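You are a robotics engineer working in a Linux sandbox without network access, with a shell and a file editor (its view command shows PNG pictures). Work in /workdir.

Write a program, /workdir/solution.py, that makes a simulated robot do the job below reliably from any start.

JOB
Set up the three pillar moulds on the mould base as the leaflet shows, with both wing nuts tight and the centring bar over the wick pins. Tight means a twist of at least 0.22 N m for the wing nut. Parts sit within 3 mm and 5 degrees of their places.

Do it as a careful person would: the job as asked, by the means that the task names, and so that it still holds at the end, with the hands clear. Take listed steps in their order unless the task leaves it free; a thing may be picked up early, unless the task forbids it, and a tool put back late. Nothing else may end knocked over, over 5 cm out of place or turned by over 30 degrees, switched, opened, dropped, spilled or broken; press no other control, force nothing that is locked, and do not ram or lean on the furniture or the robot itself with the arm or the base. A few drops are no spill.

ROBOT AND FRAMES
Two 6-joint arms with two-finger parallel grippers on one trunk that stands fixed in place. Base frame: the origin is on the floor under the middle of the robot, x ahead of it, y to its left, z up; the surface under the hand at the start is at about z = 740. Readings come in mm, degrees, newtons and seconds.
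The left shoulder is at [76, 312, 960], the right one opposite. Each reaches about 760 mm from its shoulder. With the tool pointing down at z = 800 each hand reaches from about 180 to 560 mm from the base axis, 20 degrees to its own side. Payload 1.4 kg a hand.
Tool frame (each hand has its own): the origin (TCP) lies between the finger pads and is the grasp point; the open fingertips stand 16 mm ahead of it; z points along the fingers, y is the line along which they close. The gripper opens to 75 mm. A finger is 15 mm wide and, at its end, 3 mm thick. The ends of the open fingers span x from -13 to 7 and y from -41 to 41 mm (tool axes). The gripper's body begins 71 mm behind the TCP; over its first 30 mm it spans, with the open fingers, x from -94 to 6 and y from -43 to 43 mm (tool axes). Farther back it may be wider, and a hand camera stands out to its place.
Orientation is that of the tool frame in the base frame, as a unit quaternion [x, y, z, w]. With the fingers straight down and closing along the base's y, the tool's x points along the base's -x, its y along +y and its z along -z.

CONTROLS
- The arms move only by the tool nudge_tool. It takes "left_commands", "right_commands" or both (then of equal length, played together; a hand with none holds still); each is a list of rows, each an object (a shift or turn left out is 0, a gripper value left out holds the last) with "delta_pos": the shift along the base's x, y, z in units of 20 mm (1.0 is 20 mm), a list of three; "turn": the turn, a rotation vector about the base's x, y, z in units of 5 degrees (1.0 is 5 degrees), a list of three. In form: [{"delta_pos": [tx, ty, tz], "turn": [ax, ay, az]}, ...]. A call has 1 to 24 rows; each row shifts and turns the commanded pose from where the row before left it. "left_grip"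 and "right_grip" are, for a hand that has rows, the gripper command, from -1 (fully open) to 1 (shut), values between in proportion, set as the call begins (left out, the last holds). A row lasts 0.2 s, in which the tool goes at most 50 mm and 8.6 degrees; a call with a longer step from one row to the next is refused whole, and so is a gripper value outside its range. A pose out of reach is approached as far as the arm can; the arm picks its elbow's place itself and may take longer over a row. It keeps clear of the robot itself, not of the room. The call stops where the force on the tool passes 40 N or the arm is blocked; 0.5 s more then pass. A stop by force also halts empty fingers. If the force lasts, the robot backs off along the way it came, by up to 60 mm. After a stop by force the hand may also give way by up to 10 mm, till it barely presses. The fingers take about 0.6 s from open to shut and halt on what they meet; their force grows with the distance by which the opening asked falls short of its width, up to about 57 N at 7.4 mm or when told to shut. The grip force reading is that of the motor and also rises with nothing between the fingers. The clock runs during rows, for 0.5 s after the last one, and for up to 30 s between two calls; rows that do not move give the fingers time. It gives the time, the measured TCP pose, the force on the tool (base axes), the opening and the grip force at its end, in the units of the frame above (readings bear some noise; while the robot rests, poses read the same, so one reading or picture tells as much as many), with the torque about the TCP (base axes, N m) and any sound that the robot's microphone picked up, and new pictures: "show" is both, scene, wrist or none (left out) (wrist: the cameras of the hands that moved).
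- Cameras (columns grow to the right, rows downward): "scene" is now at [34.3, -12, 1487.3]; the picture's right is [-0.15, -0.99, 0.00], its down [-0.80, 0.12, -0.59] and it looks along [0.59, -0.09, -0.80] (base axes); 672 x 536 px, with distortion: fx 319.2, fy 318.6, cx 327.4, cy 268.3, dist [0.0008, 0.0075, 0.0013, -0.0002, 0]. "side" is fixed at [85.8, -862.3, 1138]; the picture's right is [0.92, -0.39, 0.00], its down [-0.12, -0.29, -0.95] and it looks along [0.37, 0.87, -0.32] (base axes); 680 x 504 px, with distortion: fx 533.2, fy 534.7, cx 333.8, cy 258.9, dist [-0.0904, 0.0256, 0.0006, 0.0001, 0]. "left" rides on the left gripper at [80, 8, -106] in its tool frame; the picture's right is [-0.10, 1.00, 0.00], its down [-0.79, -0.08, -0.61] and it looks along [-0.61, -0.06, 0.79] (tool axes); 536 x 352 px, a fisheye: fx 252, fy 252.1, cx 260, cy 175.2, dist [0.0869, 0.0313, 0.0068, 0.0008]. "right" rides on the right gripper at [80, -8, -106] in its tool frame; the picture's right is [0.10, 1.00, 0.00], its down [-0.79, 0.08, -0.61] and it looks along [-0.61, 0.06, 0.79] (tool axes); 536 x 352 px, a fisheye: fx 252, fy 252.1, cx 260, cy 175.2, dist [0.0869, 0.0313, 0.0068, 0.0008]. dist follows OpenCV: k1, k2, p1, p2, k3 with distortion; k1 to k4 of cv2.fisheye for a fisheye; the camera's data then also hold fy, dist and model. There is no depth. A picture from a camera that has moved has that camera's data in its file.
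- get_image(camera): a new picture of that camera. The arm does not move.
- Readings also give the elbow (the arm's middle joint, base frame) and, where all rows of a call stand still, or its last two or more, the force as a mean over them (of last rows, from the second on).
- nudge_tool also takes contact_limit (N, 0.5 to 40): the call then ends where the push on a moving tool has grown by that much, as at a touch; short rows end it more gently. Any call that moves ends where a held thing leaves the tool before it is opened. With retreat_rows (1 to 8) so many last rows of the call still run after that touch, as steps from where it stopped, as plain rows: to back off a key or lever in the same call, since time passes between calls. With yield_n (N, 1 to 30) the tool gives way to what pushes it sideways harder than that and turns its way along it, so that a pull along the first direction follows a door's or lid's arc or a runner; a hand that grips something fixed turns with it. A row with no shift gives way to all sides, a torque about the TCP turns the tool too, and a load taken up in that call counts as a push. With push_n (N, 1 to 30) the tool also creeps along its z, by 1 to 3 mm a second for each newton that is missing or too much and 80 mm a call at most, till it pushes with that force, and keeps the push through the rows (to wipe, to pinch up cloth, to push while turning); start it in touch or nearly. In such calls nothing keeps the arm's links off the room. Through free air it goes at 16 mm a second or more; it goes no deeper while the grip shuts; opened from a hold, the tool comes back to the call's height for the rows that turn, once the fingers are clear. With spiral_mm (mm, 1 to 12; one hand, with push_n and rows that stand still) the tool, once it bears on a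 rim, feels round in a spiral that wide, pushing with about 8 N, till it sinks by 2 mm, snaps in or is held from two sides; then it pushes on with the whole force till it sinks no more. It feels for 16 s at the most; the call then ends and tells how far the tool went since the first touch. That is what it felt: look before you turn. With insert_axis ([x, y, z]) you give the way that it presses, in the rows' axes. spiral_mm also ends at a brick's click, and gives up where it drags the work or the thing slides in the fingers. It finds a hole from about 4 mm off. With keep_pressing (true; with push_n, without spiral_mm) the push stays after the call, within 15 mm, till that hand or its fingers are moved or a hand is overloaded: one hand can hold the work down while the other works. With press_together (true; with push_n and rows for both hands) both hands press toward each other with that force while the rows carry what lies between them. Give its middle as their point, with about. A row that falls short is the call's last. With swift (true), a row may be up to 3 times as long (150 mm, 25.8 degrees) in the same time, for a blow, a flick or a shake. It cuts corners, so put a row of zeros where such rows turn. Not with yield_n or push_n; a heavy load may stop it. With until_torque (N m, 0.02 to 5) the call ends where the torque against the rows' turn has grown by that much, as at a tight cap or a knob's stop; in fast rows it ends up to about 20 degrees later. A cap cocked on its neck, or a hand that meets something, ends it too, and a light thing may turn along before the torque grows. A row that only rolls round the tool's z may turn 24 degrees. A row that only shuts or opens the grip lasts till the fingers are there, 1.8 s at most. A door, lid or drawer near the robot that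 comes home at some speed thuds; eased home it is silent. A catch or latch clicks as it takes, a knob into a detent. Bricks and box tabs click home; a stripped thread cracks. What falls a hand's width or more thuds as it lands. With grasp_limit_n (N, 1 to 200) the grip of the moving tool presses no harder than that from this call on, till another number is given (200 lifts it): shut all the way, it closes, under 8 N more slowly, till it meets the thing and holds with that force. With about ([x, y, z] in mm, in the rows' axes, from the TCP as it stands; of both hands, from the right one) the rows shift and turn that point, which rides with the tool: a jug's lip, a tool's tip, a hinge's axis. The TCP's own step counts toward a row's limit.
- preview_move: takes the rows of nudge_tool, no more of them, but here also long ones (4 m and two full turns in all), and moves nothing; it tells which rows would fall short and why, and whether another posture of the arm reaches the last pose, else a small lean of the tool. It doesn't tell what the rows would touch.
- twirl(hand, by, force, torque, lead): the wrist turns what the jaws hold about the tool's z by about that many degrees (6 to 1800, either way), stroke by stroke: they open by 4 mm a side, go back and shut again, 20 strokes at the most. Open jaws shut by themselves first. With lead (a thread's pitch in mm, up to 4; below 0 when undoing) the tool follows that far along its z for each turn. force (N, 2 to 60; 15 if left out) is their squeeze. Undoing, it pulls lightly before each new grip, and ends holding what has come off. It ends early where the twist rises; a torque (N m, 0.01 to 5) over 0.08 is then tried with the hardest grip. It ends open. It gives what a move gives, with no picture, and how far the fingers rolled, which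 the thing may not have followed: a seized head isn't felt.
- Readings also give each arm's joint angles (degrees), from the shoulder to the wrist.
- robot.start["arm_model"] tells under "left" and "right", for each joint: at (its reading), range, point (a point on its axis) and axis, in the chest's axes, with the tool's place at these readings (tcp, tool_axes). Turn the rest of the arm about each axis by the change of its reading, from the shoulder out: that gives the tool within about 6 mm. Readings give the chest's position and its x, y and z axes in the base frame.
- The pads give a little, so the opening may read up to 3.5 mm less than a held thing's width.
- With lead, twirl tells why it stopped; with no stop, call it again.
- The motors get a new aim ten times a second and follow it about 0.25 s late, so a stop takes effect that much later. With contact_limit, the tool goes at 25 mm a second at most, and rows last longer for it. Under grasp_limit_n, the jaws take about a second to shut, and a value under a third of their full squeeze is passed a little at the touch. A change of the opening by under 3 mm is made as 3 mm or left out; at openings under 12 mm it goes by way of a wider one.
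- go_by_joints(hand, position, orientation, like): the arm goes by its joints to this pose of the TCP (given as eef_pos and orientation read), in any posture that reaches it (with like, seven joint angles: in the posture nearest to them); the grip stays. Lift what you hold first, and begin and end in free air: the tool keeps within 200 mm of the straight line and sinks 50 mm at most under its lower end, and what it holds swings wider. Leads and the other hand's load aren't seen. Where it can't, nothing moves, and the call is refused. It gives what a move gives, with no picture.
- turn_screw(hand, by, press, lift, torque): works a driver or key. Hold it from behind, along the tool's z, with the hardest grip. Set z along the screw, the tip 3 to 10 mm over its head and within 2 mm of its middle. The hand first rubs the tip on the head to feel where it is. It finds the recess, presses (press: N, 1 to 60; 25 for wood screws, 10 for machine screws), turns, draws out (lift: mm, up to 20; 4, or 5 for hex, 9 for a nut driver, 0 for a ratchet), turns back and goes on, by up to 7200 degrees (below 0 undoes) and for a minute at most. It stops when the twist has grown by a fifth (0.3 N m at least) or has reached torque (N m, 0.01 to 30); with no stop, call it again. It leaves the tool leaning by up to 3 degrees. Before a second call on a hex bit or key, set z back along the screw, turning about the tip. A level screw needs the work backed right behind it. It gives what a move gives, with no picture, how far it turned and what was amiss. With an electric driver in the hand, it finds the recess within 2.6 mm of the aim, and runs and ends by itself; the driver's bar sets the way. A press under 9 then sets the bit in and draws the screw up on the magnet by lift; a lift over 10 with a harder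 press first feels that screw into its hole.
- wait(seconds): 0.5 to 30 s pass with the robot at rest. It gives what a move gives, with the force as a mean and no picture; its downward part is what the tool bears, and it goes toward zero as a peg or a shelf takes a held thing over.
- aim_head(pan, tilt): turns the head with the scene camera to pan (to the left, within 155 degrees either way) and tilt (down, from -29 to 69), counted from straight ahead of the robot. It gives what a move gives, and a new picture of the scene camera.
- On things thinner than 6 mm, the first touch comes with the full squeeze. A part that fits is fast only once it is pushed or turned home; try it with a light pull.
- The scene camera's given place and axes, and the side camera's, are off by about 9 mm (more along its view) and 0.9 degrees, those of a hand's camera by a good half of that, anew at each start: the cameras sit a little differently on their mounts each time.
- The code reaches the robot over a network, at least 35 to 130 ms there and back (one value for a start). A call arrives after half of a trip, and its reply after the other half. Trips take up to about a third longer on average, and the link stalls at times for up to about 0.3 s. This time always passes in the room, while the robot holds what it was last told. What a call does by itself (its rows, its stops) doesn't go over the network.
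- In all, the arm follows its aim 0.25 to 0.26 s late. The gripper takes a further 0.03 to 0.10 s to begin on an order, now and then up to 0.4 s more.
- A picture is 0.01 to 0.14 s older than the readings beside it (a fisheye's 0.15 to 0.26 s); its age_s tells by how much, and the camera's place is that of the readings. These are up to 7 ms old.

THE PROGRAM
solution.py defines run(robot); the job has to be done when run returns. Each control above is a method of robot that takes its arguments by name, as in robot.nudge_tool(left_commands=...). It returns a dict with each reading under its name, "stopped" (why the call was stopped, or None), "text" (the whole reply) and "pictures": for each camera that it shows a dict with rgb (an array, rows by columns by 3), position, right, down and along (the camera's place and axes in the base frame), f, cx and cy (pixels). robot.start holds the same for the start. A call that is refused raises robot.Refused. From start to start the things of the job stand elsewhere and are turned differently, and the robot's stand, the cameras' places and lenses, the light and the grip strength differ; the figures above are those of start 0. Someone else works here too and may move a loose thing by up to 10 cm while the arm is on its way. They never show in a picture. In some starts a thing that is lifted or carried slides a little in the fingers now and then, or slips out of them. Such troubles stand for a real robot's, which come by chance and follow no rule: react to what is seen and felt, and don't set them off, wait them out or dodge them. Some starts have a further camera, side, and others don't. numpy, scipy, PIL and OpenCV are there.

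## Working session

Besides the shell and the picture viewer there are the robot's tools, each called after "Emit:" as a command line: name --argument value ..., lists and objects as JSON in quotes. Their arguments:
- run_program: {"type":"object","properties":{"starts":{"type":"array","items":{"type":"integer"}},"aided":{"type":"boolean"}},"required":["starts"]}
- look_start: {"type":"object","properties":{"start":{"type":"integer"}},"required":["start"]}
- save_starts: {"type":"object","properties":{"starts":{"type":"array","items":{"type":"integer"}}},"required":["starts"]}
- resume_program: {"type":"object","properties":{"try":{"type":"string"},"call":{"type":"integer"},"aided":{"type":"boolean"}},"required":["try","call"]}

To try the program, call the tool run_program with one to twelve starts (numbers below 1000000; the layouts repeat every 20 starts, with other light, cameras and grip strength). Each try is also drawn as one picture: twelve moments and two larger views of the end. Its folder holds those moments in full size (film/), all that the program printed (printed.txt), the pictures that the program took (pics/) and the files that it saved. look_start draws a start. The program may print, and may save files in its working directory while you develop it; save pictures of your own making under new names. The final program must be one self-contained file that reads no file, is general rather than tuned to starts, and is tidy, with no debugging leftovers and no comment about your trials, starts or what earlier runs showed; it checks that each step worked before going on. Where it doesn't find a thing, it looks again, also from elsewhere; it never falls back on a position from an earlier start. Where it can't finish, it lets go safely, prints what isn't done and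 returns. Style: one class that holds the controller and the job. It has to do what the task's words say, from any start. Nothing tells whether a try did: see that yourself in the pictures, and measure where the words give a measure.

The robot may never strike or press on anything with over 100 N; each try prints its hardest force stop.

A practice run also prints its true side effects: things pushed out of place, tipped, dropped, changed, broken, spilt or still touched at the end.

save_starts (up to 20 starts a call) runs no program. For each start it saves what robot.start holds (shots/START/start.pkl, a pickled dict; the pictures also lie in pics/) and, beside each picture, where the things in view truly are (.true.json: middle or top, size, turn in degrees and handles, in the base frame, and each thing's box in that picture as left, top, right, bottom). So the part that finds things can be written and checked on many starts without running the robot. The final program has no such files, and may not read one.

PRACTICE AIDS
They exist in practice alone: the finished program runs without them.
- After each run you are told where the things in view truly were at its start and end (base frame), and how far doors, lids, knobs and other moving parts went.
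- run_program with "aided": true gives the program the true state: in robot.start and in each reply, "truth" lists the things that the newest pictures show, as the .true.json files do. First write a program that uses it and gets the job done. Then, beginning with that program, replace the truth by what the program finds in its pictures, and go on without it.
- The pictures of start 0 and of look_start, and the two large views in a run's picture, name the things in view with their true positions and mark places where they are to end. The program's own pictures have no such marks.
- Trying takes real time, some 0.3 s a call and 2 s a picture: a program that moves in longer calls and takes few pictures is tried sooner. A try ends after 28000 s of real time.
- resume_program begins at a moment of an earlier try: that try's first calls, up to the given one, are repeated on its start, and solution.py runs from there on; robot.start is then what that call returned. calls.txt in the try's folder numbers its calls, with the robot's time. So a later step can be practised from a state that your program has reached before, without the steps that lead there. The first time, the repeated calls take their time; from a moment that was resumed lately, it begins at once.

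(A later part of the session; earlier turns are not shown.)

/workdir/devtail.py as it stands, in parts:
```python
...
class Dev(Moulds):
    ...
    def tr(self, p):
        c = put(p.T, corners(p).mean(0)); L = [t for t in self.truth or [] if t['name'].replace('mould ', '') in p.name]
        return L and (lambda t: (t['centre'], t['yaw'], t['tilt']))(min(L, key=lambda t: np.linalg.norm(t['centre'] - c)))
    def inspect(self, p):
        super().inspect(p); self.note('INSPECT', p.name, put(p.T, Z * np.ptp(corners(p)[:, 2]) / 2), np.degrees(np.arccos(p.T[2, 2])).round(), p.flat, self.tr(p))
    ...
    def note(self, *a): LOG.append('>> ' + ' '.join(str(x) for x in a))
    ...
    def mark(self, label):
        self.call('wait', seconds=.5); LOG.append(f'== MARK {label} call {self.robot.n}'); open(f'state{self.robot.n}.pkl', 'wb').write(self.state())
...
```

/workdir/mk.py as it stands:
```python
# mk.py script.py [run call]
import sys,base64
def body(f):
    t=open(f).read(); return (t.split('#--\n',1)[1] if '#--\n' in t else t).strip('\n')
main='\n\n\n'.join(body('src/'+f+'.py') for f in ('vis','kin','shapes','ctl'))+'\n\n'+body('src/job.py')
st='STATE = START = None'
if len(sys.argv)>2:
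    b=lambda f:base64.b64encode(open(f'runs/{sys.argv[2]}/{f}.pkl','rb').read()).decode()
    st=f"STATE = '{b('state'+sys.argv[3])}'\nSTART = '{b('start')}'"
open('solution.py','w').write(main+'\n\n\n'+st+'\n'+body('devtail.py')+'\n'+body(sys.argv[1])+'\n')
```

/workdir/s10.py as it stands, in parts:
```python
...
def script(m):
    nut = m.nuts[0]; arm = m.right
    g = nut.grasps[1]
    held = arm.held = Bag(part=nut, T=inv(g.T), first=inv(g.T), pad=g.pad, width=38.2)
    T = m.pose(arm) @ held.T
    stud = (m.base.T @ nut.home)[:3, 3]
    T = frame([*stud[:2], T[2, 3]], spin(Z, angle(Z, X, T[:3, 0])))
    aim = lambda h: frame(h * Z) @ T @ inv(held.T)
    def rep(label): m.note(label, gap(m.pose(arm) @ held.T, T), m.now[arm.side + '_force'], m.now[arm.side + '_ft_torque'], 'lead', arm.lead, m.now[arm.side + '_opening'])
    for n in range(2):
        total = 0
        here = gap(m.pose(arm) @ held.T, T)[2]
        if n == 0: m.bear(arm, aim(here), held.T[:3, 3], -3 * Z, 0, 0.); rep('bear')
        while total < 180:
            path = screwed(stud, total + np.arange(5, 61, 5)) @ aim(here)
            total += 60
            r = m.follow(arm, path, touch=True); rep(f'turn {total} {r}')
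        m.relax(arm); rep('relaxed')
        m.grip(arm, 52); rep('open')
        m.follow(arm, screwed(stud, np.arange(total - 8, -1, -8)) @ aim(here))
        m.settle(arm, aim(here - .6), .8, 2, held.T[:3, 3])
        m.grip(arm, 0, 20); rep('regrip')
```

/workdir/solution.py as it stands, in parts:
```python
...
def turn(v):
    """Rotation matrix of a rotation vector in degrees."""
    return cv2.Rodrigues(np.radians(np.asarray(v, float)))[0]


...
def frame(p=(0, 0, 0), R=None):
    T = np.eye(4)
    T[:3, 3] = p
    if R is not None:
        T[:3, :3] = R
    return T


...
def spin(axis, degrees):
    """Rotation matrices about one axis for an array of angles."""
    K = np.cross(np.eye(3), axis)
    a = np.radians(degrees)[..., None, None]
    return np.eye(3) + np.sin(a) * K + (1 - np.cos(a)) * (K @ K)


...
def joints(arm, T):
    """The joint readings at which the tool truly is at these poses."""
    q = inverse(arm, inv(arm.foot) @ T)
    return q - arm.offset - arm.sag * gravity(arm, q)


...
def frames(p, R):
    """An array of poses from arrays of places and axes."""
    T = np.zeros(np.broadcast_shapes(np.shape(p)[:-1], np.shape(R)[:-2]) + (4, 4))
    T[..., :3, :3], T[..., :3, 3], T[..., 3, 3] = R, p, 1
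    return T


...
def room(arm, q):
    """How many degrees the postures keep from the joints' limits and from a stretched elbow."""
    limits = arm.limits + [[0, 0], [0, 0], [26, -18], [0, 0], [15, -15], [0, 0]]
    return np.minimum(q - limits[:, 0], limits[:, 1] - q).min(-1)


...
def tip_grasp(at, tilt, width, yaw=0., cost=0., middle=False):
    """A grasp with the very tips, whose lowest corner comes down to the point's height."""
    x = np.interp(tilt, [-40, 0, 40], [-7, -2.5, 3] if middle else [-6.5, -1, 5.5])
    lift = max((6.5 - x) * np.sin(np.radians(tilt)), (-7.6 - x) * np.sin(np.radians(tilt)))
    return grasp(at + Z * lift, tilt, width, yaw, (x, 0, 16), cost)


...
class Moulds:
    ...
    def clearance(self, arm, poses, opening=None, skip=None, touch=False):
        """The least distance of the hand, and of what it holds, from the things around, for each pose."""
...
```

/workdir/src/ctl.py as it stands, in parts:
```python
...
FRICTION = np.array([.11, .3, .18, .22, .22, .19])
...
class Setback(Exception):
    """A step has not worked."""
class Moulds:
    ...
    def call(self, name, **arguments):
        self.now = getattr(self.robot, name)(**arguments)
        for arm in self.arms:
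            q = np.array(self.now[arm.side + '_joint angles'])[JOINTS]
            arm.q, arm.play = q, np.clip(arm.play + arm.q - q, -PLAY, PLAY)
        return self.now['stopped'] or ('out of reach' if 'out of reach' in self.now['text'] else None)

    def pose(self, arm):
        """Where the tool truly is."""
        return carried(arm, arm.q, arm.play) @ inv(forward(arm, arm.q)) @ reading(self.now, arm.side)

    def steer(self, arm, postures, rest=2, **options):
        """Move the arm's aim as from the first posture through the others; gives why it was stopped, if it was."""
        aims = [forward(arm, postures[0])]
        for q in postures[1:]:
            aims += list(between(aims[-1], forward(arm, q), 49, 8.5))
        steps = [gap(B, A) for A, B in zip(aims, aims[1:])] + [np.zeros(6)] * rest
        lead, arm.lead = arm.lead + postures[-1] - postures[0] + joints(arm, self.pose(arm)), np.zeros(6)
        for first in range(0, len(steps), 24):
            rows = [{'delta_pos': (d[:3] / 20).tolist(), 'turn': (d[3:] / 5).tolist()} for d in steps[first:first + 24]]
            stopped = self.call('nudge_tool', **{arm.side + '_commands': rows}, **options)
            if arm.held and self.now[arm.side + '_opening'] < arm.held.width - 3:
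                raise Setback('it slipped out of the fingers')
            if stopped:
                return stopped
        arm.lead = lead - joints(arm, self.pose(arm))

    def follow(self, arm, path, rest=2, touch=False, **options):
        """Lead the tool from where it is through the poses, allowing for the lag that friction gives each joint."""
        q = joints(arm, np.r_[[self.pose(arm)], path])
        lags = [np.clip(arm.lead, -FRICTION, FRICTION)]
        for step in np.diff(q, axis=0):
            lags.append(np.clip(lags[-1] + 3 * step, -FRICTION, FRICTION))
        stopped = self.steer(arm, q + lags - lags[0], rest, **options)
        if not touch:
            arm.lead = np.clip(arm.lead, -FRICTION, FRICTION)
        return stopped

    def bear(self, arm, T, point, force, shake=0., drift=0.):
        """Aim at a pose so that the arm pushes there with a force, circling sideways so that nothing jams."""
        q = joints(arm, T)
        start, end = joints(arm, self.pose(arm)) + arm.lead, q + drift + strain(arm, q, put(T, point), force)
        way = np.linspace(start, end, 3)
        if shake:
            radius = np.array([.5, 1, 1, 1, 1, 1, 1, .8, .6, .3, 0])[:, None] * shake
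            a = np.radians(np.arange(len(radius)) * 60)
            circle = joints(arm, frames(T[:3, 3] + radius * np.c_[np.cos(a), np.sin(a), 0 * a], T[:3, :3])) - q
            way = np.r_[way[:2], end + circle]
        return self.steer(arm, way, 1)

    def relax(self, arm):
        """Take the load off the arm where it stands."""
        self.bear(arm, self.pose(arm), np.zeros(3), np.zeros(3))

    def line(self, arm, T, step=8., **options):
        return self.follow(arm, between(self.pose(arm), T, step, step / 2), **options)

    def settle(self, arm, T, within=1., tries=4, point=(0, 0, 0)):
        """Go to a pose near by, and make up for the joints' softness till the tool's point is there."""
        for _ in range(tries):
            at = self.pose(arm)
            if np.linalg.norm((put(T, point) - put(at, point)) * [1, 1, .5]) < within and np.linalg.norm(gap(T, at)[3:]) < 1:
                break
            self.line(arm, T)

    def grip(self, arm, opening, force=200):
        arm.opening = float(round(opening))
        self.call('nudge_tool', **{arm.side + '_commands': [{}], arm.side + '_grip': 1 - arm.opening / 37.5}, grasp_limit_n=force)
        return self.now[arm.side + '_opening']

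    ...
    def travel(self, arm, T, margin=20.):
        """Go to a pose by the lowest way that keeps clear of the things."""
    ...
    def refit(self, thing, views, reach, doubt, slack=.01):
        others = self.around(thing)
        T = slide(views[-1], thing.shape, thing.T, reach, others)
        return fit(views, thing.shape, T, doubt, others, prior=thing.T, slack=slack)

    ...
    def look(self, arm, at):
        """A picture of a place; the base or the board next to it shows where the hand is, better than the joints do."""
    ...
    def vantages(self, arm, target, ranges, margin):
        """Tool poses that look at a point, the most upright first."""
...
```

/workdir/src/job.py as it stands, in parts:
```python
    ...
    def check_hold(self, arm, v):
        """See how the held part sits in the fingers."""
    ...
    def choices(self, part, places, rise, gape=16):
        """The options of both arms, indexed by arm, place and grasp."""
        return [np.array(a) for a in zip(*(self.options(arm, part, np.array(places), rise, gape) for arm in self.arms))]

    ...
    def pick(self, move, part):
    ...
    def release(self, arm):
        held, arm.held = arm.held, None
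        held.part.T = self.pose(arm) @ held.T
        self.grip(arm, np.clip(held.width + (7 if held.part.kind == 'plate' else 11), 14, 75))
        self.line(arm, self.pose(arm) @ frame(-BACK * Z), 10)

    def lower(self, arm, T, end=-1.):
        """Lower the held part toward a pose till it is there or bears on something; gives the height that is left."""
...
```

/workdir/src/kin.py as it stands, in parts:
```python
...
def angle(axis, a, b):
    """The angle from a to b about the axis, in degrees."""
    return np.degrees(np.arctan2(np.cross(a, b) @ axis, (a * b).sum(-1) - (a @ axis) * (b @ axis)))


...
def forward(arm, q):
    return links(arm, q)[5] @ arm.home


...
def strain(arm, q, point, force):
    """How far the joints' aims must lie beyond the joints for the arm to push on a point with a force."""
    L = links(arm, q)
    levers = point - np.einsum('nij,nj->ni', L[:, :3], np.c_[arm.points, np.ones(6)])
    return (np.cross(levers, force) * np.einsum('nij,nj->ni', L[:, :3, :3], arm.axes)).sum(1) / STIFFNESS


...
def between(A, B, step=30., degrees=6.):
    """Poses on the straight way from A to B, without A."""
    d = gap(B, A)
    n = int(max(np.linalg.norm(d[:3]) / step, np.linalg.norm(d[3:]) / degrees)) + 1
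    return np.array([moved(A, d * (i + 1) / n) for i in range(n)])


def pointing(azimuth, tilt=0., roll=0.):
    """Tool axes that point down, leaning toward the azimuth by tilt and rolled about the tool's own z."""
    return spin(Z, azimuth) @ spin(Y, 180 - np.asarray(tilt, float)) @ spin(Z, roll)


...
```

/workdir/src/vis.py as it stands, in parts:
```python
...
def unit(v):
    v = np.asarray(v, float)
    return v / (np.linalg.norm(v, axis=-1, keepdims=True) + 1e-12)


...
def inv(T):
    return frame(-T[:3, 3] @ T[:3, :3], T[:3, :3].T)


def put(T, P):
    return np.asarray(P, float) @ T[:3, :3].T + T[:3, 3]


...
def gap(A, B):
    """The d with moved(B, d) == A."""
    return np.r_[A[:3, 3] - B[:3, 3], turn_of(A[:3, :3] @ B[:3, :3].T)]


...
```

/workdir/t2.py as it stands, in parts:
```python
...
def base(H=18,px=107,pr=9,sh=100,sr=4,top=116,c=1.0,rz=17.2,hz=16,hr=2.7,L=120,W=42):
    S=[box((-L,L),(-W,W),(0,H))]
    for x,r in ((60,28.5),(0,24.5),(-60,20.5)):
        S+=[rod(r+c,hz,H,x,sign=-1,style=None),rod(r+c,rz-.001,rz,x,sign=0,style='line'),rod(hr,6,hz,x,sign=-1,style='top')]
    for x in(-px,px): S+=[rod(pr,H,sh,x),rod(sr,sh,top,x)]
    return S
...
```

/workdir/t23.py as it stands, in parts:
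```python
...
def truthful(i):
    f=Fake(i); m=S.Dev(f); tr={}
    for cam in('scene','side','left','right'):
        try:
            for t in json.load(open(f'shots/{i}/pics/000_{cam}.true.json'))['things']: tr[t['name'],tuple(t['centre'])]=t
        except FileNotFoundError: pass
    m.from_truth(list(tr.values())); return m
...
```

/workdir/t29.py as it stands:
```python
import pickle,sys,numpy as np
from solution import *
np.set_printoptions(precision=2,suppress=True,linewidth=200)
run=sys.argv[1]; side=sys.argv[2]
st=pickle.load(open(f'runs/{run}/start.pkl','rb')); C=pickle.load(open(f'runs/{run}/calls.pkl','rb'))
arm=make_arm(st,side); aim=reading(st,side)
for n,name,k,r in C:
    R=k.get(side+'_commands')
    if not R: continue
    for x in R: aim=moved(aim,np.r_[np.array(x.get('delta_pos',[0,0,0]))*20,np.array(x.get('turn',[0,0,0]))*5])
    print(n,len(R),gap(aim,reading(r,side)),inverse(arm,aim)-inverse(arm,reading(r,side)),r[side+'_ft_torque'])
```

Emit:
resume_program --try "025_start1" --call 674 --aided true

```text
start 1: the program ran to its end; ended at 1174 s after 20 calls; force stops 0; side effects: pm nut0 is still touched; picture: runs/028_start1/film.png
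truly, at the start (base frame, mm): mould base middle [382.0, -100.0, 798.0], turned 148.0 degrees; small seal middle [303.0, 169.0, 753.0], turned 103.0 degrees; wick pin middle [530.0, 248.0, 814.0], turned -87.0 degrees; small mould tube middle [485.0, 94.0, 789.0], turned -42.0 degrees; medium seal middle [338.0, 63.0, 755.0], turned 87.0 degrees; wick pin middle [534.0, 178.0, 814.0], turned -87.0 degrees; medium mould tube middle [381.0, 174.0, 789.0], turned 97.0 degrees; large seal middle [311.0, 246.0, 755.0], turned 29.0 degrees; wick pin middle [537.0, 109.0, 814.0], turned -87.0 degrees; large mould tube middle [474.0, 181.0, 789.0], turned 33.0 degrees; clamp plate middle [410.0, -421.0, 761.0], turned 0.0 degrees; centring bar middle [390.0, -549.0, 746.0], turned -169.0 degrees; wing nut middle [311.0, -320.0, 755.0], turned 90.0 degrees; wing nut middle [401.0, -361.0, 755.0], turned -157.0 degrees; black bag middle [140.0, 766.0, 949.0], its own corners [[8.0, 570.0, 948.0], [271.0, 570.0, 951.0], [271.0, 970.0, 948.0], [8.0, 970.0, 948.0]], 100% lying open; clamp board middle [410.0, -395.0, 749.0], turned -90.0 degrees
truly, at the end (base frame, mm): mould base middle [382.0, -100.0, 798.0], turned 148.0 degrees; small seal middle [432.0, -131.0, 766.0], turned -4.0 degrees; wick pin middle [431.0, -131.0, 808.0], turned -134.0 degrees; small mould tube middle [432.0, -131.0, 803.0], turned -12.0 degrees; medium seal middle [382.0, -100.0, 766.0], turned 108.0 degrees; wick pin middle [385.0, -101.0, 808.0], turned -87.0 degrees; medium mould tube middle [383.0, -100.0, 803.0], turned 149.0 degrees; large seal middle [331.0, -68.0, 765.0], turned 12.0 degrees; wick pin middle [334.0, -70.0, 808.0], turned -87.0 degrees; large mould tube middle [331.0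, -68.0, 803.0], turned 5.0 degrees; clamp plate middle [382.0, -101.0, 846.0], turned 148.0 degrees; centring bar middle [390.0, -549.0, 746.0], turned -169.0 degrees; wing nut middle [472.0, -156.0, 863.0], turned -136.0 degrees; wing nut middle [396.0, -338.0, 759.0], turned -30.0 degrees; mould leaflet middle [729.0, -193.0, 873.0], turned -82.0 degrees; clamp board middle [410.0, -395.0, 749.0], turned -90.0 degrees
calls 694 real 85
```

```bash
cd /workdir; grep -E "^>>|MARK" runs/028_start1/log.txt | cut -c1-170; python t29.py 028_start1 right
```

```text
>> bear [-1.1  1.4 -0.4  0.5  0.2  0.1] [2.6, 1.2, 2.6] [-0.01, 0.06, -0.03] lead [ 0.   1.   0.4  0.3 -0.   0.1] 38.2
>> turn 60 None [  0.6   1.   -0.7   1.   -0.  -59.3] [-0.7, 0.1, 1.7] [-0.02, 0.09, 0.05] lead [ 0.   1.9 -1.5  1.8  0.8  1. ] 38.2
>> turn 120 None [   1.5    0.1   -1.     1.4    0.7 -120.3] [1.6, 1.5, 2.6] [-0.01, -0.03, 0.0] lead [ 0.3  2.9 -3.3  3.6  1.6  1.1] 38.2
>> turn 180 None [  1.3  -1.1  -1.   -1.5  -2.6 179.9] [3.0, 2.0, 1.7] [0.0, -0.06, 0.06] lead [ 0.8  3.6 -5.5  5.7  2.9  1.7] 38.2
>> relaxed [  2.    0.1  -1.5  -4.8  -7.1 179.3] [2.7, 0.9, 1.1] [-0.19, 0.14, -0.05] lead [ 0.9  2.9 -5.4  5.3  2.4  0.4] 38.4
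>> open [ -1.2  -0.5  -1.4  -3.6  -7.1 179.6] [-0.7, 0.4, -1.0] [-0.01, -0.05, -0.06] lead [ 0.9  2.9 -5.4  5.3  2.4  0.4] 52.2
>> regrip [-0.1  0.5  0.8  0.2 -0.3  0.2] [-1.0, -1.1, 0.5] [0.01, -0.02, 0.0] lead [ 0.1  0.3 -0.2  0.2  0.2  0.2] 38.2
>> turn 60 None [  0.   -0.4   0.9  -0.1   0.1 -59.3] [-2.9, -0.5, 0.7] [-0.02, 0.0, 0.06] lead [-0.1  0.3 -0.1  0.1  0.2  0.9] 38.2
>> turn 120 None [   0.3   -0.2    0.3    0.2    0.2 -120. ] [2.7, 1.3, 1.4] [-0.07, 0.02, 0.07] lead [-0.   0.3 -0.1  0.3  0.4  1.1] 38.2
>> turn 180 None [   0.6   -0.2    0.5    0.2    0.1 -179.9] [1.9, 0.7, 0.3] [0.1, -0.12, 0.06] lead [-0.1 -0.3  0.3 -0.1  0.4  1.2] 38.2
>> relaxed [   0.4    0.1    0.5   -0.1    0.4 -179.9] [0.0, 1.3, 0.1] [-0.01, -0.01, -0.03] lead [ 0.1 -0.1  0.2 -0.2  0.2  0.1] 38.2
>> open [   0.3    0.5    0.5   -0.     0.6 -179.7] [-0.3, 1.0, -0.1] [-0.03, 0.0, 0.02] lead [ 0.1 -0.1  0.2 -0.2  0.2  0.1] 52.2
>> regrip [ 0.9 -1.   0.7  0.   0.   0.1] [-2.3, -1.5, 0.3] [0.02, -0.03, -0.02] lead [ 0.1  0.1 -0.2  0.2  0.2  0.2] 38.2
675 3 [-4.3  -1.16 -7.41 -0.57  1.22 -0.08] [0.11 0.7  0.56 0.09 0.03 0.19] [-0.01, 0.06, -0.03]
676 14 [-2.59 -2.71 -5.37 -0.17  1.21 -0.87] [-0.36  0.72  0.07  0.37 -0.3   0.52] [-0.02, 0.09, 0.05]
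677 14 [-4.18 -3.37 -4.86 -0.1   1.54 -0.7 ] [-0.43  0.44  0.59  0.46 -0.36  0.27] [-0.01, -0.03, 0.0]
678 14 [-3.79 -2.95 -1.8  -0.24  1.2  -0.81] [-0.31  0.09  0.37  0.74 -0.03  0.51] [0.0, -0.06, 0.06]
679 3 [-1.45 -0.54  3.    0.66  0.33  0.31] [-0.28 -0.19 -0.21  0.65 -0.75 -0.55] [-0.19, 0.14, -0.05]
680 1 [ 1.45  0.06  2.9   0.69 -0.42  0.01] [-0.25 -0.3  -0.04 -0.18 -0.6  -0.22] [-0.01, -0.05, -0.06]
681 24 [ 0.46 -1.03  1.57  0.13 -0.49  0.42] [-0.13 -0.63  0.69 -0.55  0.09 -0.54] [-0.01, 0.02, -0.01]
682 1 [ 0.46 -1.03  1.57  0.13 -0.49  0.42] [-0.13 -0.63  0.69 -0.55  0.09 -0.54] [0.01, 0.03, 0.01]
683 4 [ 0.03 -0.01  1.75  0.29 -0.11  0.12] [-0.09 -0.31  0.08  0.02 -0.22 -0.21] [-0.03, 0.01, 0.0]
684 3 [ 0.53 -0.34 -0.29 -0.33  0.14 -0.06] [ 0.03  0.36 -0.5   0.39  0.25  0.1 ] [-0.01, -0.01, -0.04]
685 1 [ 0.53 -1.14  0.51 -0.13  0.04  0.04] [-0.13  0.06 -0.21  0.24  0.1  -0.17] [0.01, -0.02, 0.0]
686 14 [ 0.54 -0.84  0.27  0.    0.01 -0.7 ] [-0.17  0.14 -0.32  0.16 -0.01  0.53] [-0.02, 0.0, 0.06]
687 14 [-0.82 -0.96  0.46 -0.23  0.19 -0.74] [-0.1  -0.07  0.06  0.24  0.15  0.65] [-0.07, 0.02, 0.07]
688 14 [ 0.25 -1.07  3.12  0.18 -0.33 -0.98] [-0.22 -0.73  0.54 -0.2  -0.1   0.77] [0.1, -0.12, 0.06]
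689 3 [-0.37 -0.17  2.25  0.32 -0.27  0.21] [-0.09 -0.52  0.4  -0.21 -0.25 -0.3 ] [-0.01, -0.01, -0.03]
690 1 [-0.27 -0.57  2.15  0.22 -0.22  0.06] [-0.12 -0.46  0.32 -0.12 -0.16 -0.18] [-0.03, 0.0, 0.02]
691 24 [ 1.19  0.02  1.93  0.09 -0.4   0.33] [-0.03 -0.27  0.02 -0.14  0.09 -0.36] [0.0, 0.01, -0.02]
692 4 [ 0.18  1.63  1.8   0.07 -0.25  0.27] [ 0.2  -0.19 -0.09  0.02  0.03 -0.08] [0.01, 0.03, -0.02]
693 3 [-0.26  1.75  0.91 -0.14 -0.03  0.04] [ 0.29  0.09 -0.33  0.27  0.14  0.25] [-0.04, -0.01, -0.01]
694 1 [-0.76  1.65  0.41 -0.14 -0.03  0.04] [ 0.3  -0.   -0.07  0.09  0.14  0.26] [0.02, -0.03, -0.02]
```

```bash
cd /workdir; cat t23.py | head -40; cat t_list2.py | head -30
```

```text
import solution as S, json, numpy as np, time, sys
from fake import Fake
def truthful(i):
    f=Fake(i); m=S.Dev(f); tr={}
    for cam in('scene','side','left','right'):
        try:
            for t in json.load(open(f'shots/{i}/pics/000_{cam}.true.json'))['things']: tr[t['name'],tuple(t['centre'])]=t
        except FileNotFoundError: pass
    m.from_truth(list(tr.values())); return m
if __name__=='__main__':
  m=truthful(1); p=m.nuts[0]
  for yaw in range(0,360,45):
    p.T=S.frame([401,-361,749])@S.frame(R=S.turn(S.Z*yaw))@m.rested(p,[S.frame()],116,1)[0]; m.nuts[1].T=None; m.plate.T=None
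    t=time.time()
    try:
        mv=m.plan(p); print(yaw,mv.arm.side,round(mv.cost,1),mv.end[:3,3],[np.degrees(np.arccos(x)).round() for x in (-(mv.start@mv.grasp.T)[2,2], -(mv.end@mv.grasp.T)[2,2], mv.end[2,2])],round(time.time()-t,1))
    except S.Setback as e: print(yaw,e)
import re,ast
cur=None;L={}
for l in open('layouts.txt'):
    if l.startswith('=='): cur=int(l.split()[2]); L[cur]=[]; continue
    m=re.match(r'\s+(.+?)\s+(\[.*?\]) (\[.*?\]|None) yaw (\S+) tilt (\S+)',l)
    L[cur].append((m[1],ast.literal_eval(m[2]),m[4],m[5]))
ab={'centring bar':'bar','clamp plate':'pl','large mould tube':'TL','medium mould tube':'TM','small mould tube':'TS','large seal':'sL','medium seal':'sM','small seal':'sS','mould base':'BASE','wick pin':'p','wing nut':'n'}
for k,v in L.items():
    s=''
    for n,c,y,t in v:
        if n in ab:
            s+=' %s(%d,%d'%(ab[n],c[0],c[1])
            if ab[n] in('BASE','bar') or (float(t)>2 and ab[n][0]=='T'): s+=' y%d'%float(y)
            if float(t)>2: s+=' t%d'%float(t)
            s+=')'
    print(k,s)
```

```bash
cd /workdir; python t_list2.py; cat > t30.py <<'E'
from t23 import *
from solution import *
def screwed(stud, degrees):
    degrees = np.asarray(degrees, float); R = spin(Z, -degrees)
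    return frames(stud - R @ stud, R)
for i in range(20):
    m=truthful(i)
    for p in m.parts: p.T=m.base.T@p.home
    m.bar.T=None
    out=f'{i:2d} '
    for nut in m.nuts:
        home=m.base.T@nut.home@frame(-8*Z)
        yaws=np.arange(0,360,10)
        R=[np.linalg.norm(home[:2,3]-a.points[0,:2]) for a in m.arms]
        best=np.zeros(18,int)
        for arm in m.arms:
          for side in (0,-14,14):
            for tilt in (-24,-12,0,15,27,38,48):
                g=tip_grasp(Z*7.,tilt,39,90); G=frame(Z*14,turn(Y*side))@frame(-Z*14)@g.T
                way=screwed(home[:3,3],yaws)@home@G
                q=joints(arm,way); fine=room(arm,q)>2
                if fine.any(): fine[fine]=m.clearance(arm,way[fine],50,nut)>0.5
                ok=fine&np.roll(fine,-1)&(abs(np.roll(q[:,5],-1)-q[:,5])<60)
                run=np.array([np.cumprod(np.roll(ok,-k)).sum() for k in range(36)])
                best=np.maximum(best,np.maximum(run[:18],run[18:]))
          
        out+=f' r={min(R):.0f} sweep min {best.min()*10} max {best.max()*10} dead {(best==0).sum()*10} |'
    print(out)
E
python t30.py
```

```text
0  bar(410,-443 y-1) pl(410,-371) TL(408,257) sL(328,187) TM(470,360 y-179 t90) sM(301,93 t22) BASE(400,-120 y-178) TS(396,46 y-2 t90) sS(549,208 t19) p(501,135) p(501,274) p(502,204) n(423,-222 t92) n(521,-255 t116)
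1  bar(390,-549 y-169) pl(410,-421) TL(474,181) sL(311,246) TM(381,174) sM(338,63) BASE(382,-100 y148) TS(485,94) sS(303,169 t19) p(530,248) p(534,178) p(537,109) n(311,-320 t116) n(401,-361 t116)
2  bar(463,-561 y87 t4) pl(463,-415) TL(528,168) sL(417,268) TM(526,252) sM(486,59) BASE(405,-63 y175) TS(410,168) sS(604,41 t20) p(562,82) p(571,151) p(579,220) n(405,-272 t80) n(538,-348 t116)
3  bar(516,-635 y30) pl(510,-471) TL(571,123) sL(387,195) TM(553,270 y-3 t90) sM(478,5) BASE(484,-177 y148) TS(481,79) sS(423,101) p(607,179) p(612,109) p(616,40) n(396,-319 t116) n(456,-396 t116)
4  bar(357,-512 y20 t13) pl(410,-421) TL(405,136) sL(351,247) TM(453,256) sM(274,54 t14) BASE(435,-111 y39) TS(324,-6 y0 t90) sS(289,154) p(503,228) p(506,158) p(508,89) n(313,-278 t87) n(402,-328 t116)
5  bar(419,-509 y-107 t4) pl(410,-371) TL(290,210) sL(353,329 t12) TM(462,263) sM(407,88 t21) BASE(396,-34 y171) TS(582,165 y180 t53) sS(269,131 t16) p(503,129) p(506,199) p(507,269) n(393,-303 t116) n(558,-260)
6  bar(480,-490 y34 t6) pl(494,-367) TL(560,218) sL(388,251) TM(514,302) sM(456,126) BASE(517,-85 y100) TS(532,152) sS(383,153 t18) p(599,289) p(609,220) p(617,151) n(367,-249 t137) n(377,-303 t116)
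7  bar(404,-539 y94 t5) pl(360,-421) TL(367,195) sL(281,152) TM(376,334 y176 t90) sM(498,91 t17) BASE(376,-114 y-149) TS(279,-17 y-180 t90) sS(497,216 t21) p(451,85) p(451,154) p(451,224) n(287,-341 t116) n(406,-290 t116)
8  bar(271,-585 y-167) pl(360,-471) TL(363,126) sL(300,201) TM(307,48) sM(230,33 t20) BASE(353,-206 y178) TS(393,194) sS(502,138 t18) p(452,185) p(453,115) p(454,46) n(296,-332 t74) n(396,-360 t116)
9  bar(420,-662 y105 t7) pl(460,-521) TL(459,57) sL(367,164) TM(483,161) sM(355,-60 t20) BASE(441,-280 y-178) TS(578,214 y-7 t90) sS(323,9 t21) p(551,-15) p(552,54) p(552,124) n(319,-454 t135) n(367,-390 t137)
10  bar(448,-604 y153) pl(510,-471) TL(698,77 y87 t90) sL(368,105 t13) TM(466,272 y-177 t90) sM(366,184 t14) BASE(478,-157 y-70) TS(480,94) sS(447,160) p(601,35) p(601,104) p(601,174) n(493,-350 t116) n(614,-534 t116)
11  bar(366,-447 y-178 t8) pl(460,-371) TL(477,162) sL(370,275) TM(447,45 y-177 t90) sM(342,80 t14) BASE(427,-111 y159) TS(647,216 y-88 t90) sS(605,146 t15) p(550,135) p(552,204) p(552,274) n(404,-253 t116) n(555,-282 t116)
12  bar(420,-614 y-161) pl(460,-471) TL(474,103) sL(364,193) TM(665,138 y103 t90) sM(331,67) BASE(482,-173 y16) TS(414,108) sS(448,230 t16) p(548,30) p(553,99) p(557,169) n(372,-347 t116) n(604,-365 t95)
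13  bar(309,-486 y28 t7) pl(360,-371) TL(359,156) sL(238,299) TM(399,291) sM(244,215) BASE(326,-75 y59) TS(551,276 y93 t90) sS(311,320) p(450,307) p(454,238) p(457,168) n(259,-278 t116) n(429,-224 t138)
14  bar(364,-527 y-143 t7) pl(410,-421) TL(408,157) sL(334,258) TM(601,177 y94 t90) sM(276,79 t20) BASE(395,-113 y-30) TS(464,62) sS(289,155) p(501,85) p(501,154) p(501,224) n(356,-306 t116) n(493,-313 t116)
15  bar(496,-546 y115 t5) pl(460,-421) TL(414,81) sL(386,257) TM(457,258) sM(319,37 t15) BASE(455,-118 y-29) TS(591,332 y166 t90) sS(596,97 t23) p(551,85) p(551,154) p(551,224) n(383,-347 t116) n(540,-337 t116)
16  bar(346,-445 y25) pl(410,-321) TL(605,313 y85 t90) sL(305,370 t17) TM(407,193) sM(276,147 t20) BASE(351,-32 y103) TS(458,410 y-177 t90) sS(276,212 t25) p(501,185) p(501,254) p(501,324) n(483,-175 t119) n(491,-243 t116)
17  bar(415,-473 y-131) pl(460,-321) TL(351,84 y-9 t90) sL(387,314) TM(465,272) sM(605,178 t16) BASE(481,-36 y20) TS(503,196) sS(387,225) p(551,316) p(553,247) p(555,177) n(353,-214 t116) n(407,-190 t95)
18  bar(382,-444 y-126 t5) pl(410,-321) TL(353,157) sL(424,287) TM(419,428 y-172 t90) sM(273,322 t14) BASE(412,-57 y168) TS(449,191) sS(319,255) p(509,343) p(518,273) p(527,205) n(442,-174 t91) n(522,-253 t116)
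19  bar(351,-372 y43 t7) pl(405,-267) TL(278,433 y54 t12) sL(452,402) TM(588,331 y-96 t90) sM(420,251) BASE(441,77 y8) TS(590,264 y-89 t90) sS(434,323) p(500,235) p(502,304) p(502,374) n(335,-142 t116) n(491,-201 t116)
 0  r=482 sweep min 70 max 220 dead 0 | r=293 sweep min 150 max 250 dead 0 |
 1  r=436 sweep min 70 max 230 dead 0 | r=345 sweep min 140 max 240 dead 0 |
 2  r=505 sweep min 80 max 170 dead 0 | r=343 sweep min 150 max 240 dead 0 |
 3  r=518 sweep min 50 max 150 dead 0 | r=379 sweep min 130 max 240 dead 0 |
 4  r=317 sweep min 120 max 250 dead 0 | r=524 sweep min 90 max 150 dead 0 |
 5  r=506 sweep min 100 max 160 dead 0 | r=365 sweep min 150 max 250 dead 0 |
 6  r=488 sweep min 60 max 210 dead 0 | r=521 sweep min 100 max 150 dead 0 |
 7  r=472 sweep min 110 max 220 dead 0 | r=260 sweep min 120 max 260 dead 0 |
 8  r=409 sweep min 80 max 230 dead 0 | r=211 sweep min 100 max 240 dead 0 |
 9  r=488 sweep min 60 max 210 dead 0 | r=276 sweep min 90 max 250 dead 0 |
10  r=452 sweep min 130 max 230 dead 0 | r=456 sweep min 60 max 230 dead 0 |
11  r=490 sweep min 60 max 200 dead 0 | r=351 sweep min 150 max 240 dead 0 |
12  r=334 sweep min 100 max 240 dead 0 | r=546 sweep min 50 max 130 dead 0 |
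13  r=250 sweep min 130 max 250 dead 0 | r=429 sweep min 150 max 240 dead 0 |
14  r=342 sweep min 150 max 250 dead 0 | r=447 sweep min 60 max 230 dead 0 |
15  r=382 sweep min 150 max 240 dead 0 | r=505 sweep min 50 max 170 dead 0 |
16  r=355 sweep min 120 max 250 dead 0 | r=352 sweep min 150 max 250 dead 0 |
17  r=394 sweep min 140 max 250 dead 0 | r=601 sweep min 30 max 90 dead 0 |
18  r=506 sweep min 80 max 160 dead 0 | r=363 sweep min 150 max 240 dead 0 |
19  r=364 sweep min 150 max 240 dead 0 | r=529 sweep min 50 max 150 dead 0 |
```

```bash
cd /workdir; python - <<'E'
t=open('src/ctl.py').read()
a=t.index('    def steer(self'); b=t.index('    def relax(self')
t=t[:a]+'''    def steer(self, arm, postures, rest=2, **options):
        """Move the arm's aim through the postures; gives why it was stopped, if it was."""
        aims = [forward(arm, joints(arm, self.pose(arm)) + arm.lead)]
        for q in postures:
            aims += list(between(aims[-1], forward(arm, q), 49, 8.5))
        steps = [gap(B, A) for A, B in zip(aims, aims[1:])] + [np.zeros(6)] * rest
        arm.lead = np.zeros(6)
        for first in range(0, len(steps), 24):
            rows = [{'delta_pos': (d[:3] / 20).tolist(), 'turn': (d[3:] / 5).tolist()} for d in steps[first:first + 24]]
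            stopped = self.call('nudge_tool', **{arm.side + '_commands': rows}, **options)
            if arm.held and self.now[arm.side + '_opening'] < arm.held.width - 3:
                raise Setback('it slipped out of the fingers')
            if stopped:
                return stopped
        arm.lead = postures[-1] - joints(arm, self.pose(arm))

    def follow(self, arm, path, rest=2, touch=False, **options):
        """Lead the tool from where it is through the poses, allowing for the lag that friction gives each joint."""
        q = joints(arm, np.r_[[self.pose(arm)], path])
        lags = [np.clip(arm.lead, -FRICTION, FRICTION)]
        for step in np.diff(q, axis=0):
            lags.append(np.clip(lags[-1] + 3 * step, -FRICTION, FRICTION))
        stopped = self.steer(arm, (q + lags - lags[0] + arm.lead)[1:], rest, **options)
        if not touch:
            arm.lead = np.clip(arm.lead, -FRICTION, FRICTION)
        return stopped

    def bear(self, arm, T, point, force, shake=0., drift=0.):
        """Aim at a pose so that the arm pushes there with a force, circling sideways so that nothing jams."""
        q = joints(arm, T)
        start, end = joints(arm, self.pose(arm)) + arm.lead, q + drift + strain(arm, q, put(T, point), force)
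        way = np.array([(start + end) / 2, end])
        if shake:
            radius = np.array([.5, 1, 1, 1, 1, 1, 1, .8, .6, .3, 0])[:, None] * shake
            a = np.radians(np.arange(len(radius)) * 60)
            circle = joints(arm, frames(T[:3, 3] + radius * np.c_[np.cos(a), np.sin(a), 0 * a], T[:3, :3])) - q
            way = np.r_[way[:1], end + circle]
        return self.steer(arm, way, 1)

'''+t[b:]
t=t.replace("        self.now = getattr(self.robot, name)(**arguments)\n","        self.now = getattr(self.robot, name)(**arguments)\n")
open('src/ctl.py','w').write(t)
E
cat > s11.py <<'E'
LEAD = 1.25
def screwed(stud, degrees):
    degrees = np.asarray(degrees, float)
    R = spin(Z, -degrees)
    return frames(stud - R @ stud - np.multiply.outer(degrees / 360 * LEAD, Z), R)
def strokes(self, arm, nut, T, grasps):
    way = screwed(T[:3, 3], np.arange(0, 360, 10))[:, None] @ T @ np.array([g.T for g in grasps])
    q = joints(arm, way)
    fine = room(arm, q) > 2
    if fine.any(): fine[fine] = self.clearance(arm, way[fine], 50, nut) > .5
    fine &= np.roll(fine, -1, 0) & (abs(np.roll(q[..., 5], -1, 0) - q[..., 5]) < 60)
    return np.array([np.cumprod(np.roll(fine, -k, 0), 0).sum(0) for k in range(36)]) * 10
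def pins(m, arm):
    views = []
    mid = put(m.base.T, Z * 120)
    poses = m.vantages(arm, mid, (70, 100), 20)
    sights = unit((poses @ arm.mount)[:, :3, 3] - mid)
    for i in 0, (np.arange(len(poses)) / len(poses) + 5 * np.maximum(sights @ sights[0], .6)).argmin():
        m.travel(arm, poses[i]); views.append(m.look(arm, mid))
    m.note('truth pins', [(t['centre'], t['tilt']) for t in m.truth if t['name'] == 'wick pin'])
def script(m):
    nut = m.nuts[1]
    m.inspect(nut)
    home = m.base.T @ nut.home
    start, taken = m.choices(nut, [nut.T], 30)
    sw = np.array([strokes(m, a, nut, home, nut.grasps[:6]) for a in m.arms])
    cost = start[:, :, :6] + np.where(sw > 30, 20 * (1 - sw / 230), np.inf)
    i, j, k = np.unravel_index(cost.argmin(), cost.shape)
    arm, g, T0 = m.arms[i], nut.grasps[k], screwed(home[:3, 3], 10 * j) @ home
    m.note('choice', i, j, k, sw[i, j, k])
    m.pick(Bag(arm=arm, grasp=g, start=taken[i, 0, k]), nut)
    held = arm.held; stud = T0[:3, 3]
    aim = lambda h: frame(h * Z) @ T @ inv(held.T)
    def rep(label): m.note(label, gap(m.pose(arm) @ held.T, T), m.now[arm.side + '_force'], m.now[arm.side + '_ft_torque'], 'lead', arm.lead, m.now[arm.side + '_opening'])
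    height = lambda: gap(m.pose(arm) @ held.T, T)[2]
    T = T0
    m.travel(arm, aim(22), 15)
    for h in (14, 5):
        m.settle(arm, aim(h), 1, 2, held.T[:3, 3])
        m.check_hold(arm, m.look(arm, T[:3, 3]))
    for yaw, off in ((40, (1.8, 0, 0)), (100, (0, 0, 0)), (10, (0, 0, 0))):
        T = frame(off) @ screwed(stud, yaw) @ T0
        m.follow(arm, between(m.pose(arm), aim(4), 8, 6))
        m.settle(arm, aim(3), .5, 4, held.T[:3, 3]); rep('hover')
        m.lower(arm, T, -4); here = height()
        for total in range(0, 121, 20):
            if total:
                m.bear(arm, screwed(T[:3, 3], total - 20) @ aim(here), held.T[:3, 3], -3 * Z, 0, 0.)
                m.follow(arm, screwed(T[:3, 3], total - 20 + np.arange(5, 21, 5)) @ aim(here), touch=True); rep(f'turn {total}')
            m.bear(arm, screwed(T[:3, 3], total) @ aim(here), held.T[:3, 3], 3.5 * Z, 0, 0.); rep('  pull')
            if height() < here + 3.5: break
            m.line(arm, screwed(T[:3, 3], total) @ aim(here + 1))
        if yaw == 10: break
        for back in range(total - 20, -41, -20):
            m.follow(arm, screwed(T[:3, 3], back + np.arange(15, -1, -5)) @ aim(height()), touch=True); rep(f'undo {back}')
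            if height() > here + 3.5: break
        else:
            m.note('stuck'); break
    m.relax(arm)
    m.release(arm); nut.T = screwed(stud, total) @ T
    turned = 0
    for n in range(30):
        sw = strokes(m, arm, nut, nut.T, nut.grasps[:6])[::18]
        j, k = np.unravel_index((np.minimum(sw, 200) - 10 * np.array([g.cost for g in nut.grasps[:6]])).argmax(), sw.shape)
        g = nut.grasps[k]; nut.T = nut.T @ nut.same[j]
        m.travel(arm, nut.T @ g.T @ frame(-25 * Z), 8)
        found = m.refit(nut, [m.look(arm, nut.T[:3, 3])], 6, [2, 2, .5, .3, .3, 8]); m.note('nut', gap(found.T, nut.T), found.score, m.tr(nut))
        nut.T = found.T
        for back in (8, 0): m.line(arm, nut.T @ g.T @ frame(-back * Z), 8)
        m.settle(arm, nut.T @ g.T, .8, 2, g.pad)
        w = m.grip(arm, 0, 200); at = m.pose(arm)
        sweep = min(sw[j, k] - 5, 220)
        r = m.follow(arm, screwed(put(at, inv(g.T)[:3, 3]), np.arange(5, sweep + 1, 5)) @ at, until_torque=.3)
        done = -angle(Z, at[:3, 1], m.pose(arm)[:3, 1]) % 360; turned += done
        m.note('stroke', k, sweep, round(done), turned, w, r, m.now[arm.side + '_force'], m.now[arm.side + '_ft_torque'])
        if r:
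            m.mark('seated')
            for e in range(12):
                now = m.pose(arm)
                m.follow(arm, screwed(put(now, inv(g.T)[:3, 3]), [4, 8]) @ now, touch=True)
                m.note('more', round(-angle(Z, at[:3, 1], m.pose(arm)[:3, 1]) % 360, 1), m.now[arm.side + '_ft_torque'], arm.lead, m.now[arm.side + '_opening'])
                if m.now[arm.side + '_ft_torque'][2] > .6: break
            m.relax(arm)
        nut.T = screwed(nut.T[:3, 3], done) @ nut.T
        m.grip(arm, 50); m.line(arm, m.pose(arm) @ frame(-25 * Z), 10)
        if r: break
    nut.seat = nut.home
    m.mark('nuts')
    pins(m, arm)
    for pin in m.pins[:2]:
        T = m.base.T @ pin.home
        top = put(T, Z * 126)
        R = pointing(angle(Z, X, top - arm.points[0]), 15, 0)
        P = frame(top - 6 * Z - R @ [-2, 0, 10], R)
        m.grip(arm, 30); m.travel(arm, P @ frame(-30 * Z), 8); m.look(arm, top); m.line(arm, P); m.settle(arm, P)
        m.note('pin', m.tr(pin), put(T, Z * 63), 'y', R[:, 1])
        m.grip(arm, 0, 10); m.look(arm, top); m.note('gripped', m.tr(pin))
        for d in (-3, -6):
            m.settle(arm, frame(R[:, 0] * -d) @ P, .7, 2); m.look(arm, top); m.note('shift', R[:, 0] * -d, m.tr(pin), m.now[arm.side + '_force'])
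        m.grip(arm, 30); m.line(arm, P @ frame(-30 * Z)); m.look(arm, top); m.note('let go', m.tr(pin))
    pins(m, arm)
    m.mark('pins')
E
python mk.py s11.py 027_start1 779
```

```text
(no output)
```

Emit:
resume_program --try "027_start1" --call 779 --aided true

```text
start 1: the program ran to its end; ended at 1751 s after 234 calls; force stops 0; side effects: none; picture: runs/029_start1/film.png
truly, at the start (base frame, mm): mould base middle [382.0, -100.0, 798.0], turned 148.0 degrees; small seal middle [303.0, 169.0, 753.0], turned 103.0 degrees; wick pin middle [530.0, 248.0, 814.0], turned -87.0 degrees; small mould tube middle [485.0, 94.0, 789.0], turned -42.0 degrees; medium seal middle [338.0, 63.0, 755.0], turned 87.0 degrees; wick pin middle [534.0, 178.0, 814.0], turned -87.0 degrees; medium mould tube middle [381.0, 174.0, 789.0], turned 97.0 degrees; large seal middle [311.0, 246.0, 755.0], turned 29.0 degrees; wick pin middle [537.0, 109.0, 814.0], turned -87.0 degrees; large mould tube middle [474.0, 181.0, 789.0], turned 33.0 degrees; clamp plate middle [410.0, -421.0, 761.0], turned 0.0 degrees; centring bar middle [390.0, -549.0, 746.0], turned -169.0 degrees; wing nut middle [311.0, -320.0, 755.0], turned 90.0 degrees; wing nut middle [401.0, -361.0, 755.0], turned -157.0 degrees; black bag middle [140.0, 766.0, 949.0], its own corners [[8.0, 570.0, 948.0], [271.0, 570.0, 951.0], [271.0, 970.0, 948.0], [8.0, 970.0, 948.0]], 100% lying open; clamp board middle [410.0, -395.0, 749.0], turned -90.0 degrees
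truly, at the end (base frame, mm): mould base middle [382.0, -100.0, 798.0], turned 148.0 degrees; small seal middle [433.0, -131.0, 765.0], turned -4.0 degrees; wick pin middle [432.0, -130.0, 808.0], turned -135.0 degrees; small mould tube middle [432.0, -131.0, 803.0], turned -12.0 degrees; medium seal middle [382.0, -100.0, 766.0], turned 108.0 degrees; wick pin middle [380.0, -99.0, 808.0], turned -80.0 degrees; medium mould tube middle [383.0, -99.0, 803.0], turned 149.0 degrees; large seal middle [332.0, -68.0, 765.0], turned 12.0 degrees; wick pin middle [331.0, -69.0, 808.0], turned -87.0 degrees; large mould tube middle [332.0, -68.0, 803.0], turned 5.0 degrees; clamp plate middle [382.0, -101.0, 846.0], turned 148.0 degrees; centring bar middle [390.0, -549.0, 746.0], turned -169.0 degrees; wing nut middle [472.0, -156.0, 859.0], turned 121.0 degrees; wing nut middle [292.0, -44.0, 859.0], turned -40.0 degrees; seal board middle [442.0, 174.0, 755.0], turned -87.0 degrees; clamp board middle [410.0, -395.0, 749.0], turned -90.0 degrees
calls 1013 real 753
```

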